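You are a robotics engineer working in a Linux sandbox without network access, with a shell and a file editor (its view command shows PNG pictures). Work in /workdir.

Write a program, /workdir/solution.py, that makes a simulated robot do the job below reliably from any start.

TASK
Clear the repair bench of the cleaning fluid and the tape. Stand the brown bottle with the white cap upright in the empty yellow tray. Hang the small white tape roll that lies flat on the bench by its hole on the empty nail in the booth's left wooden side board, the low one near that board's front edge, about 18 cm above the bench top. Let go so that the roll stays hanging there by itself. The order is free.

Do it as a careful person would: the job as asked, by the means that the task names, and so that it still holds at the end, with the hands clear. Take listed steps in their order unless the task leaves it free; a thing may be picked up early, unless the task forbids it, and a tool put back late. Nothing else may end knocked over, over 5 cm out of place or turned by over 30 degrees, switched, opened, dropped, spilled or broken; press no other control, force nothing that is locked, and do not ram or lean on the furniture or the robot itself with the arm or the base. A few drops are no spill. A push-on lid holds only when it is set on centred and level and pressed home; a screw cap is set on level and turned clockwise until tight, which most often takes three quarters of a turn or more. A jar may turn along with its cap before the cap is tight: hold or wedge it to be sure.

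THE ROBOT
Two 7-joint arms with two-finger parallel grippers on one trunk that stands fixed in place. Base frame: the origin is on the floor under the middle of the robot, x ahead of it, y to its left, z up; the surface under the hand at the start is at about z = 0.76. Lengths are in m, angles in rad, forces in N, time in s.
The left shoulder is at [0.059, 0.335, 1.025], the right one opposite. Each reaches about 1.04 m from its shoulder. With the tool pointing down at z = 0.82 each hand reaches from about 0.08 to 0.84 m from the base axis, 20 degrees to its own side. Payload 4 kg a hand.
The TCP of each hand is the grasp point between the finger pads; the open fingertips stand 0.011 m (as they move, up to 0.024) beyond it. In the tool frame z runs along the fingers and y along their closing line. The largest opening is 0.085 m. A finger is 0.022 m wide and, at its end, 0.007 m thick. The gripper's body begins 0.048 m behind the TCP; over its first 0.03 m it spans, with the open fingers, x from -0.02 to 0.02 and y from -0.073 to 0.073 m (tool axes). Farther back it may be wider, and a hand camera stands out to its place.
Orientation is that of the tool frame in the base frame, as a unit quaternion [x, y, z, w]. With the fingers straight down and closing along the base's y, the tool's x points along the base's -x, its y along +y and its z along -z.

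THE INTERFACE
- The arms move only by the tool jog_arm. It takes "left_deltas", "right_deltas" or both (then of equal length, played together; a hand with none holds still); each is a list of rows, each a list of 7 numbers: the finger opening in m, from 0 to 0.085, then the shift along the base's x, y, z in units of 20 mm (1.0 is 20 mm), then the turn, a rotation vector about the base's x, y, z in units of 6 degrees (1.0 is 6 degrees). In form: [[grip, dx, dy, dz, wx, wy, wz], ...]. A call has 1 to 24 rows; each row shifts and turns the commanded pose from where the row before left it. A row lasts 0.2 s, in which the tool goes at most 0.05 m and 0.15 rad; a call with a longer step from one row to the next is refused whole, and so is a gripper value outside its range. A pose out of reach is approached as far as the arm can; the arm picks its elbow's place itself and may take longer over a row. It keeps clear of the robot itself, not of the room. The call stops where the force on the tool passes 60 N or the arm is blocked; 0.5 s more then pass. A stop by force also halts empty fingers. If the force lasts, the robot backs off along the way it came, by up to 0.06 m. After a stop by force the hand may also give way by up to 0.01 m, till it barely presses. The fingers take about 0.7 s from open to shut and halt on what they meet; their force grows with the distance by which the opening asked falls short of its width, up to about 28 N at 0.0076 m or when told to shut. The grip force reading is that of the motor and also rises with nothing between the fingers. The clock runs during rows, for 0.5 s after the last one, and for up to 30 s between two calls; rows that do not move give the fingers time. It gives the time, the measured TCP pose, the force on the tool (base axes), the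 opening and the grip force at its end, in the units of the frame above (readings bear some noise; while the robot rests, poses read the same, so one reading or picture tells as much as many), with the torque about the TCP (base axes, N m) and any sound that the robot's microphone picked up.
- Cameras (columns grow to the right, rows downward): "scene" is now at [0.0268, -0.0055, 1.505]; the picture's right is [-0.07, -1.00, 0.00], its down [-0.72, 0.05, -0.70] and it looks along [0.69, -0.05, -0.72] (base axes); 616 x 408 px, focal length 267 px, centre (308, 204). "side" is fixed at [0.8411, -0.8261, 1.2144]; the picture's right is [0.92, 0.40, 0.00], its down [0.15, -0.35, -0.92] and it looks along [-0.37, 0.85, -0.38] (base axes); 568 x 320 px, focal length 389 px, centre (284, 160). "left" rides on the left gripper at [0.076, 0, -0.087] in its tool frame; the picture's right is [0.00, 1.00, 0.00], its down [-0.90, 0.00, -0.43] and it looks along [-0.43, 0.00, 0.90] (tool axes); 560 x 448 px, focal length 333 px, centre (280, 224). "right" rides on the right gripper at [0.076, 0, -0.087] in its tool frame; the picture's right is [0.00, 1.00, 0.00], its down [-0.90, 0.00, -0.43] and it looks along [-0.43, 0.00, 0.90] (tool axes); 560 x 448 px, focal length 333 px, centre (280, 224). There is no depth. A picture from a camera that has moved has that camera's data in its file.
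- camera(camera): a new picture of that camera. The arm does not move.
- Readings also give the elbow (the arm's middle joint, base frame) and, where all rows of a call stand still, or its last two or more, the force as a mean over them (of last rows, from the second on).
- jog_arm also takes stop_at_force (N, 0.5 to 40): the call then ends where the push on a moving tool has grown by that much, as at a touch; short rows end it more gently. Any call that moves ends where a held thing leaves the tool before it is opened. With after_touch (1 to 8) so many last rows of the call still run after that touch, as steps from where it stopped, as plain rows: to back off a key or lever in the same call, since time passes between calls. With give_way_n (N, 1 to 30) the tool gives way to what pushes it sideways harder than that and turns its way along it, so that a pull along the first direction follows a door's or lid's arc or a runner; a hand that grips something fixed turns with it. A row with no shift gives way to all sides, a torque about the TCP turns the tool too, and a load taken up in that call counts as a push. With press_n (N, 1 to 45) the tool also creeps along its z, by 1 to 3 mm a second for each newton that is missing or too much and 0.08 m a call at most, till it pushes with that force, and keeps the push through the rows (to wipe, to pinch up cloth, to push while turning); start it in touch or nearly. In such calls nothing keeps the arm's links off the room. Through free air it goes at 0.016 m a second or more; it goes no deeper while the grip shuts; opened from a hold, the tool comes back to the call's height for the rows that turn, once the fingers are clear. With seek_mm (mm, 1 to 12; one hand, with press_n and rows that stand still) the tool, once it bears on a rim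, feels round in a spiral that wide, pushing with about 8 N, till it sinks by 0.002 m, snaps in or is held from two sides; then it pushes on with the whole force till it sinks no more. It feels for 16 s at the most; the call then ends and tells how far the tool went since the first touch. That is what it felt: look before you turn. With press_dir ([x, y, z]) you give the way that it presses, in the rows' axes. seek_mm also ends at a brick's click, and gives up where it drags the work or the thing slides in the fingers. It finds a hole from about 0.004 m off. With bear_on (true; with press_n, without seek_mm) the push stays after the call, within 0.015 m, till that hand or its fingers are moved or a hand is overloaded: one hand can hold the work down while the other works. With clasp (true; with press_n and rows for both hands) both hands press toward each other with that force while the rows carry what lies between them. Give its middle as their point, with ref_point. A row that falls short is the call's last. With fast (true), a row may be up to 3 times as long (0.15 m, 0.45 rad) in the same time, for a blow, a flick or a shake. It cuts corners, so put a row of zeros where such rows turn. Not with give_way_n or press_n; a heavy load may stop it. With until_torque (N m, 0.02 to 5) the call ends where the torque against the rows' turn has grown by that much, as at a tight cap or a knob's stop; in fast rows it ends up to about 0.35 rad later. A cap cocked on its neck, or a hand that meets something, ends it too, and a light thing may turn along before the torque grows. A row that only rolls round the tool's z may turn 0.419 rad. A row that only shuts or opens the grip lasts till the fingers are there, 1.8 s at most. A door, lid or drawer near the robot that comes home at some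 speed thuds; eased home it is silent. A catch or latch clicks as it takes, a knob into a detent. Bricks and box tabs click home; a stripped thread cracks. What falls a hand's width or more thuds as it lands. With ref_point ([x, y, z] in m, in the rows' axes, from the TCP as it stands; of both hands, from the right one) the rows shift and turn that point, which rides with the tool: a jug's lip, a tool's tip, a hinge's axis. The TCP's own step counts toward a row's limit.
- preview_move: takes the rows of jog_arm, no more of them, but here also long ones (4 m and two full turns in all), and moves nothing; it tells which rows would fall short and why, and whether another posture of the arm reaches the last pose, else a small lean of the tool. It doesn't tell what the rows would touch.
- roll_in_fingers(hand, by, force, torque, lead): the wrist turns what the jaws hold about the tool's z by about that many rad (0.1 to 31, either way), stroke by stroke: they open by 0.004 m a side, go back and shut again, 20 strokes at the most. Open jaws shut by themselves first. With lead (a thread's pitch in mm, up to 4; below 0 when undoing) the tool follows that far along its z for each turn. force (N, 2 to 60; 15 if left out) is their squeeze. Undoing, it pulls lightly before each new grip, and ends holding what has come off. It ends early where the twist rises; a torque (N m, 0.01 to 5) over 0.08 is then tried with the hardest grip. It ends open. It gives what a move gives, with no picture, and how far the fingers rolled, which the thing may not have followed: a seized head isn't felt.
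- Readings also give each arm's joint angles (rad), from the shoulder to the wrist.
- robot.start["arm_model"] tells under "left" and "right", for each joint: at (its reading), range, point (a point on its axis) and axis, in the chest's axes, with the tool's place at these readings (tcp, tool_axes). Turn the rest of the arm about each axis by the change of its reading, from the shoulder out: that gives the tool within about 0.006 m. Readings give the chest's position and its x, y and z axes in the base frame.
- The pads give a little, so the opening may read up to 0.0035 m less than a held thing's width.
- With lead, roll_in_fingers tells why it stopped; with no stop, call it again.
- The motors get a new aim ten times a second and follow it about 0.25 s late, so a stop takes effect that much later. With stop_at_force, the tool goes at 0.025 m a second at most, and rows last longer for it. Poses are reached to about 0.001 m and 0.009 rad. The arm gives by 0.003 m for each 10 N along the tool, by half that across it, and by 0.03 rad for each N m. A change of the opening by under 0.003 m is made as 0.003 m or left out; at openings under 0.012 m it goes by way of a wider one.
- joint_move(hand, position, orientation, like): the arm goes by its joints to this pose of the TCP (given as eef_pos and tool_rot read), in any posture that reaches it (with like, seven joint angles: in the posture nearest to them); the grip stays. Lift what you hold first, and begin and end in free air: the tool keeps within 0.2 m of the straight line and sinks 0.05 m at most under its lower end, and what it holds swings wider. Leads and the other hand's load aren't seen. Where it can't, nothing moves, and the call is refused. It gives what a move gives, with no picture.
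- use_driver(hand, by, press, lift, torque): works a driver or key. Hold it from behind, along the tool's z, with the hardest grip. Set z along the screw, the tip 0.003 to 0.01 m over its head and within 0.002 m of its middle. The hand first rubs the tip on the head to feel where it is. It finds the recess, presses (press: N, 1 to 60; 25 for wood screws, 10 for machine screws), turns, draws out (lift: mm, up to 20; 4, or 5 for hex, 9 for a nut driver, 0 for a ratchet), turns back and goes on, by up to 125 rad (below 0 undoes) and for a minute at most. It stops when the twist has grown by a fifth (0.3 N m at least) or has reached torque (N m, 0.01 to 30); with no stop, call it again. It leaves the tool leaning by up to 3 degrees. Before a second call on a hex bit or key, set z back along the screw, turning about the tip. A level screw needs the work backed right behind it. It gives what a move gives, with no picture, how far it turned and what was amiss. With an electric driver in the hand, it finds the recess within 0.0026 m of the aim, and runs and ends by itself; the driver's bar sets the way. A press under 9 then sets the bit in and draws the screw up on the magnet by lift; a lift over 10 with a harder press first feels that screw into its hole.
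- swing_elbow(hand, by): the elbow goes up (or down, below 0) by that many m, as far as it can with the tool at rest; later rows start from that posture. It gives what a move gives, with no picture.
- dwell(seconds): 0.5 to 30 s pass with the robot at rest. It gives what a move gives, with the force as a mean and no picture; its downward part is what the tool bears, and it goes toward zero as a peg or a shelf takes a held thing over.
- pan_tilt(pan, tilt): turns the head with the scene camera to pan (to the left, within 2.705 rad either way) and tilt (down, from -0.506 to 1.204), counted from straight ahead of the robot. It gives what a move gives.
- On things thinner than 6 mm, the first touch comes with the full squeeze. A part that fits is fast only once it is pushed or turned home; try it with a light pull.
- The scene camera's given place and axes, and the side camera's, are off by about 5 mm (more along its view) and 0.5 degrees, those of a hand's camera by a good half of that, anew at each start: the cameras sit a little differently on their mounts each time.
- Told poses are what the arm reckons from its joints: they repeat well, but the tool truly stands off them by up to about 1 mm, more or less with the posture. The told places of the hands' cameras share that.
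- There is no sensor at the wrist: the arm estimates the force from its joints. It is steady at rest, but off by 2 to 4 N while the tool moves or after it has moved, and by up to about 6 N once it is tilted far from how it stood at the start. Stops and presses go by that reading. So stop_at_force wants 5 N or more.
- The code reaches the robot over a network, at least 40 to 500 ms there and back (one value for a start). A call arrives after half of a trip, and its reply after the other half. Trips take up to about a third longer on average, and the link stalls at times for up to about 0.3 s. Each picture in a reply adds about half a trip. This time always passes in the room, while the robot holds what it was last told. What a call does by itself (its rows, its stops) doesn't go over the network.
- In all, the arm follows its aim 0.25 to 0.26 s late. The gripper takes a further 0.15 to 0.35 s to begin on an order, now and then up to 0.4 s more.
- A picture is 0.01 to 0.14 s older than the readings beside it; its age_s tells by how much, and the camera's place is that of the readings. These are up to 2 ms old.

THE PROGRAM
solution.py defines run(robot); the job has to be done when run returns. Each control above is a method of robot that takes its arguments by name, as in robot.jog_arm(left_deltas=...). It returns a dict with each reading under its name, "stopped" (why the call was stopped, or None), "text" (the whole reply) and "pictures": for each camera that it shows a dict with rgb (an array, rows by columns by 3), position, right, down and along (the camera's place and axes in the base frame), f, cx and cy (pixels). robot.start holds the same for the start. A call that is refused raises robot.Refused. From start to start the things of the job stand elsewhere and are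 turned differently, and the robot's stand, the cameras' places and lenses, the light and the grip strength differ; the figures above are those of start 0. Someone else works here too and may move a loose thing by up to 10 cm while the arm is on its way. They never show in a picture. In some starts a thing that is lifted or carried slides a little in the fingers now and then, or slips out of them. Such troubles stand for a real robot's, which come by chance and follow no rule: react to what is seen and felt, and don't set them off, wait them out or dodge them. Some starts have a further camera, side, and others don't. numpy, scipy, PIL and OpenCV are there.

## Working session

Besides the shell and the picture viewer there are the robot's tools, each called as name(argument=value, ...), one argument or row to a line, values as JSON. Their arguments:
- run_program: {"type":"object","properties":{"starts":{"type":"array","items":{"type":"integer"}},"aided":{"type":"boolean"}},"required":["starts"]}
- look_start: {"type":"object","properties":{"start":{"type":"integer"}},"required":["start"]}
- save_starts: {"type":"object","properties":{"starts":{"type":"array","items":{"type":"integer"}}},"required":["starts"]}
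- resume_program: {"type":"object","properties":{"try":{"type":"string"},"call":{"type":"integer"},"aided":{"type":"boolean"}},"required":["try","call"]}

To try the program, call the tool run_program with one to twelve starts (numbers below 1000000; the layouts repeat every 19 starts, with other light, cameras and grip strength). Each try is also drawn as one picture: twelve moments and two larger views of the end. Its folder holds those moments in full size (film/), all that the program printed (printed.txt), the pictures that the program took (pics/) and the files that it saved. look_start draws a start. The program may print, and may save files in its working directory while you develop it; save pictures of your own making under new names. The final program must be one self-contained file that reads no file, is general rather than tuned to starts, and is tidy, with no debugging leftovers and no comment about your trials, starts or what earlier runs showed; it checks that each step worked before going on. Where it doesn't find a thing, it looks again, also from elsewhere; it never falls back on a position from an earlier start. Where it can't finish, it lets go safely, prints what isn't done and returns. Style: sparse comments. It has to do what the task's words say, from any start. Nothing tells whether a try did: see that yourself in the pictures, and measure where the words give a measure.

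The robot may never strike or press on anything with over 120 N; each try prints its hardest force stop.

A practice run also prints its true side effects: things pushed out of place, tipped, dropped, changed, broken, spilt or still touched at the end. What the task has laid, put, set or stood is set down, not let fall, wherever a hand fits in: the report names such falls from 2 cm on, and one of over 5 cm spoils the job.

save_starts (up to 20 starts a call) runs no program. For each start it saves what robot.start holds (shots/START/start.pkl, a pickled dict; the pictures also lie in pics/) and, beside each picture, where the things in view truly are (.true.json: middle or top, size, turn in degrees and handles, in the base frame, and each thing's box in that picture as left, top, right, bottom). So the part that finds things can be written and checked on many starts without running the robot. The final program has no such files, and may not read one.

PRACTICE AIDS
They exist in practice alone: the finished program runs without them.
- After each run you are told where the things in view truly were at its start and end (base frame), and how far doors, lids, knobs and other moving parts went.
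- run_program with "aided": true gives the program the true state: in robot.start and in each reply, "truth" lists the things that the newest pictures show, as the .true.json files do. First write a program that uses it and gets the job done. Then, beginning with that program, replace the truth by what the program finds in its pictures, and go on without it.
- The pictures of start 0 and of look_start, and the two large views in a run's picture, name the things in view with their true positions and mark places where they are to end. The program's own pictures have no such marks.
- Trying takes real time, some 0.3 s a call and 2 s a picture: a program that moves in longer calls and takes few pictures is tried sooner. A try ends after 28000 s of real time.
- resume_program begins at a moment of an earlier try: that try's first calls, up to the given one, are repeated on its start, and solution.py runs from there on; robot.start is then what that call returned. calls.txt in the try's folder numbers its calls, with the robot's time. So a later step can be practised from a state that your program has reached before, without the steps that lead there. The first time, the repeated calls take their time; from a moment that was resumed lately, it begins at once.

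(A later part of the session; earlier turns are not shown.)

```bash
cd /workdir && ls && wc -l p_*.py && cat p_act.py
```

```text
aided.py
base.py
build.sh
data.py
final.py
lib.py
mont.py
p_act.py
p_core.py
p_dev.py
p_see.py
pics
runs
shots
solution.py
start0
t1.py
t_cal.py
util.py
v
  580 p_act.py
  186 p_core.py
   62 p_dev.py
  256 p_see.py
 1084 total


class Trouble(Exception):
    """A step did not work."""


class Hand:
    """The right arm. Its azimuth is counted on past 360 degrees, which follows the wrist's winding."""

    WRIST, NEAREST, FARTHEST = 0.3095, 0.27, 0.722

    def __init__(self, robot):
        self.robot, self.state = robot, dict(robot.start)
        self.shoulder = np.add(self.state["chest position"], self.state["arm_model"]["right"]["point"][1])
        self.azimuth = 220 + np.degrees(self.state["right_joint angles"][6])
        self.opening, self.held_width, self.mount = 0.085, None, np.zeros(6)
        self.read(robot.start)

    def read(self, reply):
        self.state.update(reply)
        self.p = np.array(self.state["right_eef_pos"])
        self.R = Rotation.from_quat(self.state["right_tool_rot"]).as_matrix()
        self.width = self.state["right_grip_width"]
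        self.azimuth += (bearing(self.R[:, 1]) - 90 - self.azimuth + 180) % 360 - 180
        self.pitch = np.degrees(np.arctan2(-self.R[2, 2], self.R[:, 2] @ heading(self.azimuth)))

    def reaches(self, p, R):
        return self.NEAREST < np.linalg.norm(p - self.WRIST * R[:, 2] - self.shoulder) < self.FARTHEST

    def holds(self):
        return self.held_width is not None and abs(self.width - self.held_width) < 0.004

    def jog(self, rows, **options):
        self.read(self.robot.jog_arm(right_deltas=[[self.opening, *map(float, r)] for r in rows], **options))
        stopped = self.state.get("stopped") or ""
        if self.held_width is not None and ("left the tool" in stopped or not self.holds()):
            self.held_width = None
            raise Trouble("it slipped out of the fingers")
        return stopped

    def grip(self, opening):
        self.opening, self.held_width = float(opening), None
        self.jog([np.zeros(6)])

    def grasp(self, width):
        self.grip(width - 0.011)
        if abs(self.width - width) > 0.005:
            raise Trouble("the fingers did not close on it")
        self.held_width = self.width

    def glide(self, p, azimuth, pitch, step, **options):
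        """A straight move; returns why it was stopped, if it was."""
        start, end = np.array([*self.p, self.azimuth, self.pitch]), np.array([*p, azimuth, pitch])
        count = int(np.ceil(max(np.linalg.norm((end - start)[:3]) / step,
                                np.linalg.norm((end - start)[3:]) / min(7.5, 300 * step), 1)))
        rows, before = [], self.R
        for pose in np.linspace(start, end, count + 1)[1:]:
            R = aim(*pose[3:])
            turn = Rotation.from_matrix(R @ before.T).as_rotvec(degrees=True)
            rows.append(np.append((end - start)[:3] / count / 0.02, turn / 6))
            before = R
        for k in range(0, count, 22):
            stopped = self.jog(rows[k:k + 22], **options)
            if stopped:
                return stopped
        return ""

    def move(self, p, azimuth=None, pitch=None, step=0.035):
        azimuth = self.azimuth if azimuth is None else azimuth
        pitch = self.pitch if pitch is None else pitch
        for slack in (0.003, 0.008):
            stopped = self.glide(p, azimuth, pitch, step)
            if stopped:
                raise Trouble(stopped)
            if np.linalg.norm(self.p - p) < slack:
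                return
        raise Trouble("the arm fell short of its aim")

    def feel(self, p, force=6, step=0.002):
        """Creeps toward p; tells whether it touched something on the way."""
        return bool(self.glide(p, self.azimuth, self.pitch, step, stop_at_force=force))

    def feel_on(self, p, least, step=0.002):
        """Like feel, but a stop more than least short of p is tried again, in case it was noise."""
        for _ in range(2):
            touched = self.feel(p, step=step)
            if not touched or np.linalg.norm(self.p - p) < least:
                return touched
        raise Trouble("something is in the way")

    def look(self):
        reply = self.robot.camera(camera="right")
        self.read(reply)
        view = View(reply["pictures"]["right"], (self.p, self.R), self.width)
        view.remount(self.mount)
        return view

    @staticmethod
    def spheres(p, R, width):
        """Middles and radii of spheres that cover the hand and wrist."""
        half = [(0, width / 2 + 0.002, tip_reach(width) - 0.008, 0.011), (0, width / 2 + 0.012, -0.025, 0.018),
                (0, 0.05, -0.06, 0.025), (0.07, 0.025, -0.175, 0.033)]
        middle = [(0.082, 0, -0.1, 0.021), (-0.04, 0, -0.1, 0.022), (0, 0, -0.09, 0.04)]
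        middle += [(0, 0, z, 0.048) for z in (-0.14, -0.2, -0.26, -0.31)]
        balls = np.vstack([half, np.multiply(half, [1, -1, 1, 1]), middle])
        return p + balls[:, :3] @ R.T, balls[:, 3]


class Job:
    # TCP, azimuth and pitch of the poses from which the bench is looked over
    SURVEY = [((0.48, -0.10, 1.05), 360, 75), ((0.52, -0.12, 1.05), 285, 90), ((0.60, -0.15, 1.05), 190, 85),
              ((0.52, -0.15, 1.05), 90, 80), ((0.56, -0.12, 1.05), 55, 55), ((0.66, -0.10, 1.00), 85, 45),
              ((0.68, -0.14, 0.97), 45, 60)]
    FURTHER = [((0.38, 0.06, 1.05), 90, 95), ((0.45, -0.45, 1.08), 90, 95), ((0.60, -0.35, 1.08), 190, 90)]
    HUB = np.array([0.5, -0.14, 1.06])
    CARRY, HANG_PITCH, TRIES = 0.055, 20, 5

    def __init__(self, robot):
        self.robot, self.hand = robot, Hand(robot)
        self.bench, self.views = BENCH_GUESS, []
        self.corner = self.bottle = self.tray = self.roll = self.nail = None
        self.roll_home = self.taken_from = None

    # Getting about

    def lane(self):
        """The y up to which the hand stays clear of all that hangs at the side board."""
        return (0.15 if self.corner is None else self.corner[1]) - 0.17

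    def travel(self, p, azimuth, pitch):
        """Goes to a pose over the top of the things on the bench and round the booth's corner."""
        hand, p, height = self.hand, np.array(p, float), self.bench + 0.21
        if hand.p[1] > self.lane() and hand.pitch < 80:
            hand.move(hand.p - hand.R[:, 2] * min(0.1, (hand.p[1] - self.lane()) * 2))
        if hand.p[2] < height - 0.01:
            hand.move([*hand.p[:2], height], step=0.025)
        if hand.p[1] > self.lane() + 0.01:
            hand.move([hand.p[0], self.lane(), hand.p[2]])
        if abs(azimuth - hand.azimuth) > 80 and min(pitch, hand.pitch) < 75:
            hand.move(self.HUB, pitch=90)
            hand.move(self.HUB, azimuth)
        way = np.array([p[0], min(p[1], self.lane()), max(p[2], height)])
        if not hand.reaches(way, aim(azimuth, pitch)):
            way[:2] += (self.HUB - way)[:2] * 0.15
        for q in (way, np.array([*p[:2], way[2]]), p):
            if q is way or np.linalg.norm(q - hand.p) > 0.004:
                hand.move(q, azimuth, pitch)

    def crowding(self, p, R, width, things):
        """A cost for how near the hand comes to the side board, its leads and the given things."""
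        middles, radii = Hand.spheres(p, R, width)

        def box_gap(beyond):
            return (np.linalg.norm(np.maximum(beyond, 0), axis=1) + np.minimum(beyond.max(1), 0) - radii).min()

        gaps = []
        if self.corner is not None:
            beyond = (self.corner - middles)[:, :2]
            gaps += [box_gap(beyond) - 0.01, box_gap(beyond - [0, 0.085]) / 4]
        if "tray" in things and self.tray is not None:
            flat = np.abs((middles - self.tray.middle) @ self.tray.axes.T) - TRAY_HALF
            gaps.append(box_gap(np.column_stack([flat, middles[:, 2] - self.bench - TRAY_H])) - 0.004)
        if "bottle" in things and self.bottle is not None:
            offset = middles - self.bottle.foot
            along = offset @ self.bottle.axis
            across = np.linalg.norm(offset - along[:, None] * self.bottle.axis, axis=1)
            gaps.append(box_gap(np.column_stack([across - BOTTLE_R, along - BOTTLE_H, -along])) - 0.025)
        return -4000 * np.minimum(gaps, 0).sum()

    def plan(self, tcp, options, width, things):
        """The cheapest (azimuth, pitch, cost) option that is in reach; tcp(R) gives the hand's place."""
        usable = []
        for azimuth, pitch, cost in options:
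            R = aim(azimuth, pitch)
            poses = [tcp(R) + d for d in (0, -0.08 * R[:, 2], self.CARRY * UP)]
            if all(self.hand.reaches(p, R) for p in poses):
                usable.append((cost + max(self.crowding(p, R, width, things) for p in poses), azimuth, pitch))
        if not usable:
            raise Trouble("it is out of reach")
        return min(usable)[1:]

    # Looking

    def park_left(self):
        shift = np.array([0.30, 0.42, 1.12]) - self.hand.state["left_eef_pos"]
        count = int(np.linalg.norm(shift) / 0.04) + 1
        self.hand.read(self.robot.jog_arm(left_deltas=[[0.085, *map(float, shift / count / 0.02), 0, 0, 0]] * count))

    def recalibrate(self):
        self.hand.mount, points = calibrate(self.views)
        self.bench = bench_height(points)

    def survey(self):
        self.views = []
        for pose in self.SURVEY:
            self.hand.move(np.array(pose[0]), *pose[1:])
            self.views.append(self.hand.look())
        self.recalibrate()
        corner, score = find_board(self.views, self.bench)
        self.corner = corner if score > 0.3 else None
        self.bottle, self.tray = self.bottle_in(self.views), self.tray_in(self.views)
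        self.roll = self.roll_home = self.roll_in(self.views)

    def bottle_in(self, views):
        bottle, score = find_bottle(views, self.bench)
        return bottle if score > 0.5 else None

    def tray_in(self, views):
        tray, score = find_tray(views, self.bench)
        return tray if score > 0.6 else None

    def roll_in(self, views):
        roll, score = max((find_flat_roll(v, self.bench) for v in views), key=lambda f: f[1])
        return roll if score > 0.72 else None

    def search(self, find, name):
        """Looks from here, then from one lookout after another."""
        self.hand.grip(0.085)
        views = [self.hand.look()]
        for pose in self.SURVEY[::-1] + self.FURTHER:
            self.travel(*pose)
            views.append(self.hand.look())
            found = find(views[-3:])
            if found is not None:
                return found
        raise Trouble(f"the {name} is not to be seen")

    # The bottle

    def pick_bottle(self):
        hand, bottle = self.hand, self.bottle
        if bottle.upright:
            grip, lift = 0.066, self.CARRY
            options = [(a, p, 0.3 * abs(a - 45) + 1.5 * (50 - p)) for a in range(25, 120, 5) for p in range(35, 51, 5)]
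        else:
            grip, lift = 0.060, self.CARRY + 0.04
            azimuth = (bearing(bottle.axis) - 25) % 360 + 25
            options = [(azimuth, p, 125 - p) for p in (125, 120, 115)]

        def tcp(R):
            return self.bottle.foot + grip * self.bottle.axis - 0.006 * R[:, 2]

        azimuth, pitch = self.plan(tcp, options, 0.076, ["tray"])
        R = aim(azimuth, pitch)
        hand.grip(0.076)
        self.travel(tcp(R) - 0.15 * R[:, 2], azimuth, pitch)
        for stand_off in (0.15, 0.10, 0.07, 0.045, 0.02, 0.0):
            hand.move(tcp(R) - stand_off * R[:, 2], azimuth, pitch, step=0.012)
            view = hand.look()
            seen, score = fit_bottle([view], self.bottle)
            moved = np.linalg.norm(seen.foot - self.bottle.foot)
            if score < 0.4 or moved > (0.008 if stand_off < 0.1 else 0.03):
                hand.move(tcp(R) - 0.15 * R[:, 2], step=0.02)
                self.bottle = self.bottle_in([hand.look()])
                return None
            if stand_off > 0.04:
                self.bottle = seen
        self.taken_from = hand.p, azimuth, pitch
        hand.grasp(2 * BOTTLE_R)
        foot = hand.R.T @ (self.bottle.foot - hand.p) * [1, 0, 1]
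        upright, self.bottle = self.bottle.upright, None
        hand.move(hand.p + lift * UP, azimuth, pitch, step=0.01)
        if not upright:
            self.stand_bottle_up(pitch - 90)
        elif hand.p[1] > self.lane():
            hand.move(hand.p - 0.08 * heading(azimuth), azimuth, pitch, step=0.015)
        return foot, pitch if upright else pitch - 90

    def stand_bottle_up(self, pitch):
        hand = self.hand
        spot = np.array([*self.HUB[:2], hand.p[2] + 0.02])
        hand.move(spot, pitch=90, step=0.015)
        hand.move(spot, 90, step=0.02)
        hand.move(spot, 90, pitch, step=0.015)

    def watch_tray(self, foot):
        """Finds the tray anew past the bottle in the hand; tells whether it is in sight."""
        view = self.hand.look()
        view.hide(Bottle(self.hand.p + self.hand.R @ foot).hull(0.003))
        tray, score = fit_tray([view], self.tray)
        if score < 0.65:
            tray = self.tray_in([view])
        self.tray = tray or self.tray
        return tray is not None

    def regain_tray(self, foot, pitch):
        hand, start = self.hand, (self.hand.p, self.hand.azimuth)
        for back, turn in ((0.06, 0), (0.13, 0), (0.1, 35), (0.13, 70), (0.1, -20)):
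            azimuth = max(start[1] + turn, 25)
            p = start[0] - back * heading(azimuth)
            if hand.reaches(p, aim(azimuth, pitch)):
                hand.move(p, azimuth, pitch, step=0.015)
                if self.watch_tray(foot):
                    return
        self.tray = None
        raise Trouble("the tray is out of sight")

    def set_bottle_in_tray(self, foot, pitch):
        hand = self.hand
        for _ in range(self.TRIES):
            goal = self.tray.middle
            options = [(a, pitch, abs(a - 45)) for a in range(25, 135, 5)]
            azimuth, _ = self.plan(lambda R: goal - R @ foot, options, 0.076, [])
            R = aim(azimuth, pitch)
            for height in (self.CARRY, TRAY_H + 0.008, 0.012):
                hand.move(goal + height * UP - R @ foot, azimuth, pitch, step=0.015 if height > 0.04 else 0.008)
                seen = self.watch_tray(foot)
                if not seen or np.linalg.norm(self.tray.middle - goal) > 0.006:
                    break
                if height > TRAY_H:
                    goal = self.tray.middle
            else:
                if not hand.feel_on(goal - 0.006 * UP - R @ foot, 0.017, step=0.0012):
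                    hand.feel(hand.p - 0.006 * UP, step=0.0012)
                spot = hand.p + hand.R @ foot
                if self.watch_tray(foot) and self.tray.room(spot) > BOTTLE_R:
                    self.bottle = Bottle([*spot[:2], self.bench + 0.003])
                    return self.let_go(0.076, 0.1)
            hand.move([*hand.p[:2], self.bench + self.CARRY - (R @ foot)[2]], step=0.01)
            if not self.watch_tray(foot):
                self.regain_tray(foot, pitch)
        raise Trouble("the bottle could not be brought over the tray")

    def let_go(self, opening, back):
        self.hand.grip(opening)
        self.hand.move(self.hand.p - back * self.hand.R[:, 2], step=0.012)

    def bottle_stands_in_tray(self):
        """Judges from two new pictures, taken from either side."""
        if self.bottle is None or self.tray is None:
            return False
        views, target = [], self.bottle.foot + 0.04 * UP
        for turn in (0, 40):
            def tcp(R):
                return target - 0.16 * R[:, 2] + 0.05 * UP

            options = [(a, p, abs(a - 45 - turn) + abs(p - 65)) for a in range(35, 130, 10) for p in (55, 65, 75)]
            azimuth, pitch = self.plan(tcp, options, 0.076, ["bottle"])
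            self.travel(tcp(aim(azimuth, pitch)), azimuth, pitch)
            views.append(self.hand.look())
        bottle, score = fit_bottle(views, self.bottle)
        self.bottle = bottle if score > 0.55 else self.bottle_in(views)
        if self.bottle is None:
            return False
        for view in views:
            view.hide(self.bottle.hull(0.003))
        tray, score = fit_tray(views, self.tray)
        self.tray = tray if score > 0.65 else self.tray_in(views)
        return self.tray is not None and self.bottle.upright and self.tray.room(self.bottle.foot) > BOTTLE_R - 0.004

    def tidy_bottle(self):
        self.tray = self.tray or self.search(self.tray_in, "tray")
        for _ in range(self.TRIES):
            self.bottle = self.bottle or self.search(self.bottle_in, "bottle")
            hold = self.pick_bottle()
            if hold:
                self.set_bottle_in_tray(*hold)
                if not self.bottle_stands_in_tray():
                    raise Trouble("the bottle does not stand in the tray")
                return
        raise Trouble("the bottle could not be got between the fingers")

    # The tape roll

    def look_from(self, place, azimuth, pitch):
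        """A picture with the camera at this place, the hand turned as far as its reach asks."""
        for azimuth in range(azimuth, 40, -5):
            R = aim(azimuth, pitch)
            p = place - R @ [0.076, 0, -0.087]
            if self.hand.reaches(p, R):
                break
        if self.hand.p[2] < self.bench + 0.17 or np.linalg.norm(p - self.hand.p) > 0.15 or self.hand.pitch > 60:
            self.travel(p, azimuth, pitch)
        else:
            self.hand.move(p, azimuth, pitch, step=0.025)
        return self.hand.look()

    def board_in(self, views):
        corner, score = find_board(views, self.bench)
        return corner if len(views) > 2 and score > 0.3 else None

    def locate_nail(self, shift):
        if self.corner is None:
            self.corner = self.search(self.board_in, "side board")
        self.hand.grip(0.07)
        stands = [((-0.01, -0.235, 0.19), 70, 25), ((0.06, -0.235, 0.26), 85, 45), ((0.13, -0.235, 0.19), 80, 25)]
        views = [self.look_from(self.corner + offset + shift, a, p) for offset, a, p in stands]
        self.views = self.views[:len(self.SURVEY)] + views
        self.recalibrate()
        self.corner[2] = self.bench
        behind_edge = [v for v in self.views[-len(views) - 2:] if v.origin[0] > self.corner[0] + 0.01]
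        corner, score = find_board(behind_edge, self.bench, self.corner)
        if score < 0.3:
            self.corner = None
            raise Trouble("the side board's edge is not where it seemed")
        self.corner = corner
        nail, score = find_nail(views, corner)
        if score < 0.07:
            raise Trouble("no nail is to be seen")
        stands = [((0.015, -0.165, 0.0), 90, 25), ((-0.045, -0.16, 0.0), 75, 25), ((-0.005, -0.16, 0.06), 85, 45)]
        closer = [self.look_from(nail + offset, a, p) for offset, a, p in stands]
        self.nail, score = find_nail(closer + views[-1:], corner)
        if score < 0.1 or np.linalg.norm(self.nail - nail) > 0.008:
            self.nail = None
            raise Trouble("the nail is not confirmed from nearer")

    def roll_grip(self, middle, R):
        """The TCP that puts the fingertips beside the flat roll, just clear of the bench."""
        tips = middle + UP * (0.002 - ROLL_H / 2 + 0.011 * abs(R[2, 0]))
        return tips - tip_reach(2 * ROLL_R) * R[:, 2]

    def plan_roll_grip(self, view=None):
        if view is not None:
            view.hide(np.vstack([self.roll + (ROLL_R + 0.001) * circle(UP) + h * UP for h in (-0.007, 0.007)]))
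        options = []
        for azimuth in range(30, 390, 10):
            cost = 0.15 * abs(azimuth - 90)
            if view is not None:
                span = np.concatenate([np.linspace(-0.033, -0.018, 6), np.linspace(0.018, 0.033, 6)])
                under = grid(np.linspace(-0.014, 0.014, 9), span) @ [heading(azimuth), heading(azimuth + 90)]
                busy = np.maximum(view.white, view.yellow) * view.clear
                cost += 200 * view.sample(busy, self.roll - 0.004 * UP + under).mean()
            options += [(azimuth, 90 + self.HANG_PITCH, cost)]
            options += [(azimuth, pitch, cost + 100) for pitch in (90, 70, 55, 42)]
        return self.plan(lambda R: self.roll_grip(self.roll, R), options, 0.05, ["tray", "bottle"])

    def pick_roll(self):
        """Returns the roll's middle in the tool's axes, or None if it is no longer where it was."""
        hand = self.hand
        azimuth, pitch = self.plan_roll_grip()
        R = aim(azimuth, pitch)
        way = UP if pitch > 80 else -R[:, 2]
        hand.grip(0.06)
        self.travel(self.roll_grip(self.roll, R) + 0.15 * way, azimuth, pitch)
        view = hand.look()
        before, self.roll = self.roll, self.roll_in([view])
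        if self.roll is None or np.linalg.norm(self.roll - before) > 0.02:
            return None
        azimuth, pitch = self.plan_roll_grip(view)
        R = aim(azimuth, pitch)
        way = UP if pitch > 80 else -R[:, 2]
        if abs(azimuth - hand.azimuth) + abs(pitch - hand.pitch) > 5:
            self.travel(self.roll_grip(self.roll, R) + 0.15 * way, azimuth, pitch)
        hand.grip(0.048)
        for stand_off in (0.08, 0.045, 0.02, 0.0):
            p = self.roll_grip(self.roll, R) + stand_off * way
            if stand_off:
                hand.move(p, azimuth, pitch, step=0.015)
            elif hand.feel(p, force=8, step=0.003):
                hand.move(hand.p + 0.002 * UP, step=0.003)
            seen, score = fit_roll([hand.look()], self.roll, UP, (0.007, 0.007, 0.004 if stand_off < 0.05 else 0))
            if score < 0.7 or np.linalg.norm((seen - self.roll)[:2]) > 0.005:
                hand.move(hand.p + (0.15 - stand_off) * way, step=0.02)
                self.roll = self.roll_in([hand.look()])
                return None
            self.roll = seen
        if (hand.p - self.roll_grip(self.roll, R))[2] > 0.004:
            raise Trouble("the fingers do not get down beside the roll")
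        self.taken_from = hand.p, azimuth, pitch
        hand.grasp(2 * ROLL_R)
        hold = hand.R.T @ (self.roll - hand.p) * [1, 0, 1]
        self.roll = None
        hand.move(hand.p + 0.05 * way, azimuth, pitch, step=0.012)
        if pitch != 90 + self.HANG_PITCH:
            self.bring_roll_out(pitch)
            return None
        return hold

    def bring_roll_out(self, pitch):
        """Lays a roll that could only be taken askew on the open bench."""
        middle = np.array([*(self.HUB if self.roll_home is None else self.roll_home)[:2], self.bench + ROLL_H / 2])
        options = [(a, pitch, abs(a - 90)) for a in range(30, 180, 10)]
        azimuth, _ = self.plan(lambda R: self.roll_grip(middle, R), options, 0.05, ["tray", "bottle"])
        self.taken_from = self.roll_grip(middle, aim(azimuth, pitch)), azimuth, pitch
        self.put_back()
        self.roll = middle

    def roll_in_hand(self, hold):
        hand, tilt = self.hand, np.radians(self.HANG_PITCH)
        axis = hand.R @ [-np.sin(tilt), 0, np.cos(tilt)]
        middle, score = fit_roll([hand.look()], hand.p + hand.R @ hold, axis, (0.007, 0.007, 0.004))
        return hand.R.T @ (middle - hand.p) if score > 0.3 else hold

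    def hang_roll(self, hold):
        hand, inward, nail = self.hand, heading(90), self.nail
        options = [(a, self.HANG_PITCH, 90 - a) for a in range(90, 65, -5)]
        reachable = [a for a, p, _ in options if hand.reaches(nail + 0.015 * inward - aim(a, p) @ hold, aim(a, p))]
        azimuth = reachable[0] if reachable else options[-1][0]
        R = aim(azimuth, self.HANG_PITCH)
        before = nail - (ROLL_H / 2 + 0.01) * inward
        self.travel(before - R @ hold - 0.13 * R[:, 2], azimuth, self.HANG_PITCH)
        for stand_off in (0.03, 0.0):
            hand.move(before - R @ hold - stand_off * R[:, 2], azimuth, self.HANG_PITCH, step=0.015)
            hold = self.roll_in_hand(hold)
        hand.move(before - R @ hold, azimuth, self.HANG_PITCH, step=0.008)
        # In till the roll bears on the wood, then down till the nail bears the roll
        if hand.feel_on(nail + 0.02 * inward - R @ hold, 0.014):
            hand.move(hand.p - 0.001 * inward, step=0.002)
        if not hand.feel_on(np.array([*hand.p[:2], (nail - R @ hold)[2] - HOLE_R - 0.007]), 0.013, step=0.0015):
            raise Trouble("the nail is not felt in the roll's hole")
        self.let_go(0.044, 0.07)

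    def roll_hangs(self):
        """Judges from two new pictures, taken from either side."""
        if self.nail is None:
            return False
        stands = [((0.0, -0.18, 0.0), 90, 25), ((-0.06, -0.17, 0.01), 70, 25)]
        views = [self.look_from(self.nail + offset, a, p) for offset, a, p in stands]
        middle, score = fit_roll(views, self.nail + [0, 0.011, -HOLE_R], heading(90), (0.008, 0.008, 0.01))
        return score > 0.4 and middle[1] > self.nail[1] + 0.002

    def tidy_roll(self, attempt):
        if self.nail is None:
            self.locate_nail(np.array([0.015 * (attempt % 3), 0.01 * (attempt % 2), 0.01 * attempt]))
        for _ in range(self.TRIES):
            if self.roll is None:
                self.roll = self.search(self.roll_in, "tape roll")
            hold = self.pick_roll()
            if hold is not None:
                self.hang_roll(hold)
                if not self.roll_hangs():
                    raise Trouble("the roll does not hang on the nail")
                return
        raise Trouble("the roll could not be got between the fingers")

    # Recovering

    def put_back(self):
        hand, (p, azimuth, pitch) = self.hand, self.taken_from
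        opening = hand.width + 0.02
        self.travel(p + self.CARRY * UP, azimuth, pitch)
        hand.move(p + 0.012 * UP, step=0.012)
        hand.feel(p - 0.003 * UP)
        self.let_go(opening, 0.1)

    def recover(self):
        """Leaves the hand empty and clear, and notes what it sees from there."""
        hand = self.hand
        if hand.holds():
            if hand.p[1] > self.lane() and hand.pitch < 30:
                self.nail = None
                hand.move(hand.p + 0.008 * UP, step=0.004)
                hand.move(hand.p - 0.04 * heading(90), step=0.008)
            self.put_back()
        else:
            self.let_go(min(0.076, max(hand.width + 0.035, 0.045)), 0.08 if hand.p[2] < self.bench + 0.2 else 0.0)
        view = hand.look()
        self.bottle = self.bottle or self.bottle_in([view])
        self.roll = self.roll_in([view]) if self.roll is None else self.roll

    def persist(self, step):
        """Tries a step till it works; tells whether it did."""
        for attempt in range(self.TRIES):
            try:
                step(attempt)
                return True
            except (Trouble, self.robot.Refused) as trouble:
                print(f"Trying again: {trouble}")
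            for _ in range(2):
                try:
                    self.recover()
                    break
                except (Trouble, self.robot.Refused) as trouble:
                    print(f"While recovering: {trouble}")
        return False

    def do(self):
        self.park_left()
        self.persist(lambda _: self.survey())
        bottle_done = self.persist(lambda _: self.tidy_bottle())
        roll_done = self.persist(self.tidy_roll)
        if bottle_done:
            bottle_done = self.persist(lambda _: self.bottle_stands_in_tray() or self.tidy_bottle())
        self.persist(lambda _: self.travel(self.HUB, 90, 80))
        print("The bottle stands in the tray." if bottle_done else "Not done: the bottle is not in the tray.")
        print("The tape roll hangs on the nail." if roll_done else "Not done: the tape roll is not on the nail.")


def run(robot):
    Job(robot).do()
```

```bash
cd /workdir && cat p_core.py && cat p_dev.py && cat util.py
```

```text
"""Stands the cleaning-fluid bottle in the yellow tray and hangs the tape roll on its nail."""
import cv2
import numpy as np
from scipy import ndimage, optimize, sparse
from scipy.spatial.transform import Rotation

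UP = np.array([0.0, 0.0, 1.0])
BENCH_GUESS = 0.76
BOTTLE_R, BOTTLE_H, CAP_R, CAP_H = 0.024, 0.119, 0.0145, 0.020
ROLL_R, HOLE_R, ROLL_H = 0.016, 0.0125, 0.014
TRAY_HALF, TRAY_H, TRAY_WALL = np.array([0.059, 0.041]), 0.020, 0.004
NAIL_HEIGHT = 0.18


def unit(v):
    v = np.asarray(v, float)
    return v / np.linalg.norm(v, axis=-1, keepdims=True)


def heading(deg):
    a = np.radians(deg)
    return np.array([np.cos(a), np.sin(a), 0.0])


def bearing(v):
    return float(np.degrees(np.arctan2(v[1], v[0])))


def aim(azimuth, pitch):
    """Tool axes that point along the azimuth, pitched down, with the camera underneath."""
    ahead, p = heading(azimuth), np.radians(pitch)
    z = ahead * np.cos(p) - UP * np.sin(p)
    x = -ahead * np.sin(p) - UP * np.cos(p)
    return np.column_stack([x, np.cross(z, x), z])


def tip_reach(width):
    """How far the fingertips stand beyond the TCP at this opening."""
    return np.sqrt(0.0572 ** 2 - (width / 2 - 0.005) ** 2) - 0.0322


def grid(*axes):
    return np.stack(np.meshgrid(*axes, indexing="ij"), -1)


def ramp(x, low, high):
    return np.clip((x - low) / (high - low), 0, 1)


class View:
    """A picture with its camera's geometry; mount is a correction in the tool's axes."""

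    def __init__(self, picture, tool=None, width=0.085):
        self.rgb = np.asarray(picture["rgb"])
        self.f, self.centre = picture["f"], np.array([picture["cx"], picture["cy"]]) - 0.5
        axes = np.column_stack([picture[k] for k in ("right", "down", "along")])
        self.told = np.array(picture["position"], float), Rotation.from_matrix(axes).as_matrix()
        self.tool, self.width = tool, width
        self.origin, self.axes = self.told
        self.clear = np.ones(self.rgb.shape[:2], np.float32)
        if tool is not None:
            self.hide_fingers()
        rgb = cv2.GaussianBlur(self.rgb.astype(np.float32), (0, 0), 0.8) + 4
        r, g, b = cv2.split(np.log(rgb))
        rg, gb, light = r - g, g - b, g - np.median(g[self.clear > 0])
        self.pale, self.cool, self.light = b, b - r, light
        self.amber = ramp(rg - gb / 2, 0.28, 0.48) * ramp(light, 0.2, -0.1) * ramp(light + rg, 1.1, 0.8)
        self.yellow = ramp(gb - rg, 0.2, 0.4) * ramp(rg, 0.0, 0.1)
        self.white = ramp(light, 0.1, 0.45) * ramp(np.abs(b - r), 0.35, 0.2)
        self.wood = ramp(rg, 0.17, 0.29) * ramp(gb, 0.14, 0.26)

    def remount(self, mount):
        R = self.tool[1]
        self.origin = self.told[0] + R @ mount[:3]
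        self.axes = Rotation.from_rotvec(R @ mount[3:]).as_matrix() @ self.told[1]

    def hide(self, points, margin=0):
        hull = cv2.convexHull(np.clip(self.project(points), -5e3, 5e3).astype(np.int32))
        cv2.fillConvexPoly(self.clear, hull, 0)
        if margin:
            cv2.polylines(self.clear, [hull], True, 0, 2 * margin)

    def hide_fingers(self, slack=0.004):
        p, R = self.tool
        self.clear[:] = 1
        inner, tip = self.width / 2 - slack, tip_reach(self.width) + slack
        for side in (-1, 1):
            pad = grid([-0.011 - slack, 0.011 + slack], [inner, inner + 0.008 + 2 * slack], [tip - 0.045, tip])
            link = np.vstack([grid([-0.02, 0.02], [inner, inner + 0.03], [tip - 0.04]).reshape(-1, 3),
                              grid([-0.02, 0.02], [0.01, 0.08], [-0.06]).reshape(-1, 3)])
            for part in (pad.reshape(-1, 3), link):
                self.hide(p + (part * [1, side, 1]) @ R.T)

    def project(self, points):
        q = (np.asarray(points) - self.origin) @ self.axes
        return self.centre + self.f * q[..., :2] / np.maximum(q[..., 2:], 1e-4)

    def rays(self, pixels):
        q = (np.asarray(pixels, float) - self.centre) / self.f
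        return unit(np.concatenate([q, np.ones_like(q[..., :1])], -1) @ self.axes.T)

    def on_plane(self, pixels, point, normal=UP):
        d = self.rays(pixels)
        return self.origin + d * ((point - self.origin) @ normal / (d @ normal))[..., None]

    def sample(self, image, points):
        """The image's values at these 3-D points; 0 outside the picture."""
        uv = np.clip(self.project(points), -9, 9999).astype(np.float32)
        count = uv.size // 2
        flat = np.resize(uv, (-(-count // 512), 512, 2))
        out = cv2.remap(image, flat, None, cv2.INTER_LINEAR, borderMode=cv2.BORDER_CONSTANT)
        return out.reshape((-1,) + image.shape[2:])[:count].reshape(uv.shape[:-1] + image.shape[2:])


def triangulate(origins, rays, index):
    """The points nearest to the rays that share an index, and each ray's angular miss."""
    across = np.eye(3) - rays[:, :, None] * rays[:, None, :]
    A = np.tile(1e-9 * np.eye(3), (index.max() + 1, 1, 1))
    b = np.zeros((len(A), 3, 1))
    np.add.at(A, index, across)
    np.add.at(b, index, across @ origins[:, :, None])
    points = np.linalg.solve(A, b)[..., 0]
    return points, unit(points[index] - origins) - rays


def track_features(views):
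    """Features seen in several views, as arrays of view number, pixel and track number."""
    sift, found = cv2.SIFT_create(2500, contrastThreshold=0.015), []
    for v in views:
        grey = cv2.cvtColor(v.rgb, cv2.COLOR_RGB2GRAY)
        grey = cv2.createCLAHE(2.0, (4, 4)).apply(grey)
        keys, marks = sift.detectAndCompute(grey, (v.clear > 0).astype(np.uint8))
        found.append((np.array([k.pt for k in keys]).reshape(-1, 2) - 0.25, marks))
    first = np.cumsum([0] + [len(px) for px, _ in found])
    links = []
    for i, a in enumerate(views):
        for j, b in enumerate(views[:i]):
            if min(len(found[i][0]), len(found[j][0])) < 2 or np.linalg.norm(a.origin - b.origin) < 0.04:
                continue
            pairs = cv2.BFMatcher().knnMatch(found[i][1], found[j][1], 2)
            m = np.array([(p.queryIdx, p.trainIdx) for p, q in pairs if p.distance < 0.8 * q.distance])
            if len(m):
                rays = np.vstack([a.rays(found[i][0][m[:, 0]]), b.rays(found[j][0][m[:, 1]])])
                origins = np.repeat([a.origin, b.origin], len(m), 0)
                _, miss = triangulate(origins, rays, np.tile(np.arange(len(m)), 2))
                good = np.linalg.norm(miss, axis=1).reshape(2, -1).max(0) < 0.025
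                links.append(m[good] + first[[i, j]])
    links = np.vstack(links)
    graph = sparse.coo_matrix((np.ones(len(links)), links.T), (first[-1], first[-1]))
    track = sparse.csgraph.connected_components(graph, directed=False)[1]
    used = np.unique(links)
    owner = np.repeat(np.arange(len(views)), np.diff(first))
    return owner[used], np.vstack([px for px, _ in found])[used], track[used]


def calibrate(views):
    """Finds how the hand camera really sits on its mount, and the features' places."""
    owner, pixels, track = track_features(views)
    spread = np.array([0.003] * 3 + [0.005] * 3)

    def solve(mount):
        origins, rays = np.empty((len(owner), 3)), np.empty((len(owner), 3))
        for k, v in enumerate(views):
            v.remount(mount)
            origins[owner == k], rays[owner == k] = v.origin, v.rays(pixels[owner == k])
        points, miss = triangulate(origins, rays, track)
        return points, miss * views[0].f

    x = np.zeros(6)
    for gate in (12.0, 3.0, 1.5):
        track = np.unique(track, return_inverse=True)[1]
        miss = np.linalg.norm(solve(x * spread)[1], axis=1)
        keep = ~np.isin(track, track[miss > gate])
        owner, pixels = owner[keep], pixels[keep]
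        track = np.unique(track[keep], return_inverse=True)[1]
        x = optimize.least_squares(lambda x: np.append(solve(x * spread)[1], x), x,
                                   loss="cauchy", f_scale=gate / 3, max_nfev=25).x
    return x * spread, solve(x * spread)[0]


def bench_height(points):
    z = points[np.abs(points[:, 2] - BENCH_GUESS) < 0.04, 2]
    if len(z) < 20:
        return BENCH_GUESS
    peak = z[np.argmax((np.abs(z[:, None] - z) < 0.0015).sum(1))]
    return float(np.median(z[np.abs(z - peak) < 0.003]))


# ---- development wrapper ----
import pickle, builtins, traceback, time as _time
np.set_printoptions(precision=4, suppress=True, linewidth=200)
_LOG, _T = [], {}
def _tr(*a):
    with open('trace.txt', 'a') as f: builtins.print(*a, file=f)
def print(*a):
    builtins.print(*a); _tr('PRINT', *a)
def _short(x):
    if isinstance(x, Bottle): return f'Bottle({x.foot},{"up" if x.upright else round(bearing(x.axis))})'
    if isinstance(x, Tray): return f'Tray({x.middle},{x.turn:.0f})'
    if isinstance(x, (tuple, list)): return '(' + ','.join(_short(y) for y in x) + ')'
    if isinstance(x, float): return '%.3f' % x
    if isinstance(x, View): return 'V'
    if isinstance(x, np.ndarray) and x.size > 9: return str(x.shape)
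    return str(x)
_depth = [0]
def _wrapf(name):
    f = globals()[name]
    def g(*a, **k):
        _depth[0] += 1
        try: r = f(*a, **k)
        finally: _depth[0] -= 1
        if not _depth[0]: _tr('   ', name, _short(r))
        return r
    globals()[name] = g
for _n in 'fit_bottle find_bottle fit_tray find_tray fit_roll find_flat_roll find_board find_nail calibrate bench_height'.split(): _wrapf(_n)
def _wrapm(cls, name):
    f = getattr(cls, name)
    def g(self, *a, **k):
        _tr('>', name)
        r = f(self, *a, **k)
        if r is not None: _tr('<', name, _short(r))
        return r
    setattr(cls, name, g)
for _n in 'pick_bottle set_bottle_in_tray bottle_stands_in_tray locate_nail pick_roll hang_roll roll_hangs recover put_back search regain_tray plan roll_in_hand'.split(): _wrapm(Job, _n)
_read, _jog, _look = Hand.read, Hand.jog, Hand.look
def _read2(self, r):
    _read(self, r)
    t = r.get('truth')
    for th in (t['things'] if isinstance(t, dict) else t or []):
        n = th['name']; p = np.array(th.get('centre', th.get('top')))
        if n in ('solvent bottle', 'yellow parts tray', 'paper tape roll', 'paper tape roll nail'):
            if n not in _T or np.linalg.norm(_T[n]['p'] - p) > .0015: _tr('        true', n, p, th.get('tilt'), th.get('yaw'))
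            _T[n] = dict(th, p=p)
def _jog2(self, rows, **k):
    try: return _jog(self, rows, **k)
    finally:
        s = self.state
        _tr(f'{s["time"]:.0f}', self.p, f'{self.azimuth:.0f}/{self.pitch:.0f} w{self.width} q{np.round(s["right_joint angles"], 1)} F{s["right_contact_force"]}', 'feel' if k else '', (s['stopped'] or '')[:75], ' '.join(l for l in s['text'].split('\n') if 'sound' in l or 'hear' in l or 'short' in l))
def _look2(self):
    v = _look(self)
    _LOG.append(dict(rgb=v.rgb, position=v.told[0], right=v.told[1][:, 0], down=v.told[1][:, 1], along=v.told[1][:, 2], f=v.f, cx=v.centre[0] + .5, cy=v.centre[1] + .5, pose=v.tool, width=v.width, mount=self.mount, tag=str(len(_LOG)), cam='right', truth={k: dict(x) for k, x in _T.items()}))
    _tr('  look', len(_LOG) - 1)
    return v
Hand.read, Hand.jog, Hand.look = _read2, _jog2, _look2
_run = run
def run(robot):
    try: _run(robot)
    finally: pickle.dump(_LOG, open('log.pkl', 'wb'))
import json,cv2,numpy as np
def load(f):
    d=json.load(open(f.replace('.png','.json')))
    d={k:(np.array(v) if isinstance(v,list) else v) for k,v in d.items()}
    d['rgb']=cv2.imread(f)[:,:,::-1].copy(); return d
def proj(c,P):
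    d=np.asarray(P,float)-c['position']; z=d@c['along']
    return np.stack([c['cx']+c['f']*(d@c['right'])/z,c['cy']+c['f']*(d@c['down'])/z],-1)
def ray(c,u,v):
    d=c['along']+c['right']*(u-c['cx'])/c['f']+c['down']*(v-c['cy'])/c['f']; return d/np.linalg.norm(d)
def crop(c,P,r,s,gain=1):
    u,v=proj(c,P); im=c['rgb'][:,:,::-1]
    M=np.array([[s,0,(r-u+.5)*s-.5],[0,s,(r-v+.5)*s-.5]])
    o=cv2.warpAffine(im,M,(int(2*r*s),int(2*r*s)),flags=cv2.INTER_CUBIC)
    return np.clip(o*float(gain),0,255).astype(np.uint8)
import pickle,glob
def logs(run): return pickle.load(open(sorted(glob.glob(f'runs/{run}/log.pkl')+glob.glob(f'runs/{run}_*/log.pkl'))[0],'rb'))
def show(L,out='v/a.png',cols=6,scale=.58,tags=None):
    from mont import mont
    ims=[]
    for c in L:
        if tags and c['tag'] not in tags: continue
        i=c['rgb'][:,:,::-1].copy(); cv2.putText(i,c['tag'],(5,30),0,1,(0,255,0),2); ims.append(i)
    mont(ims,out,cols,scale)
```

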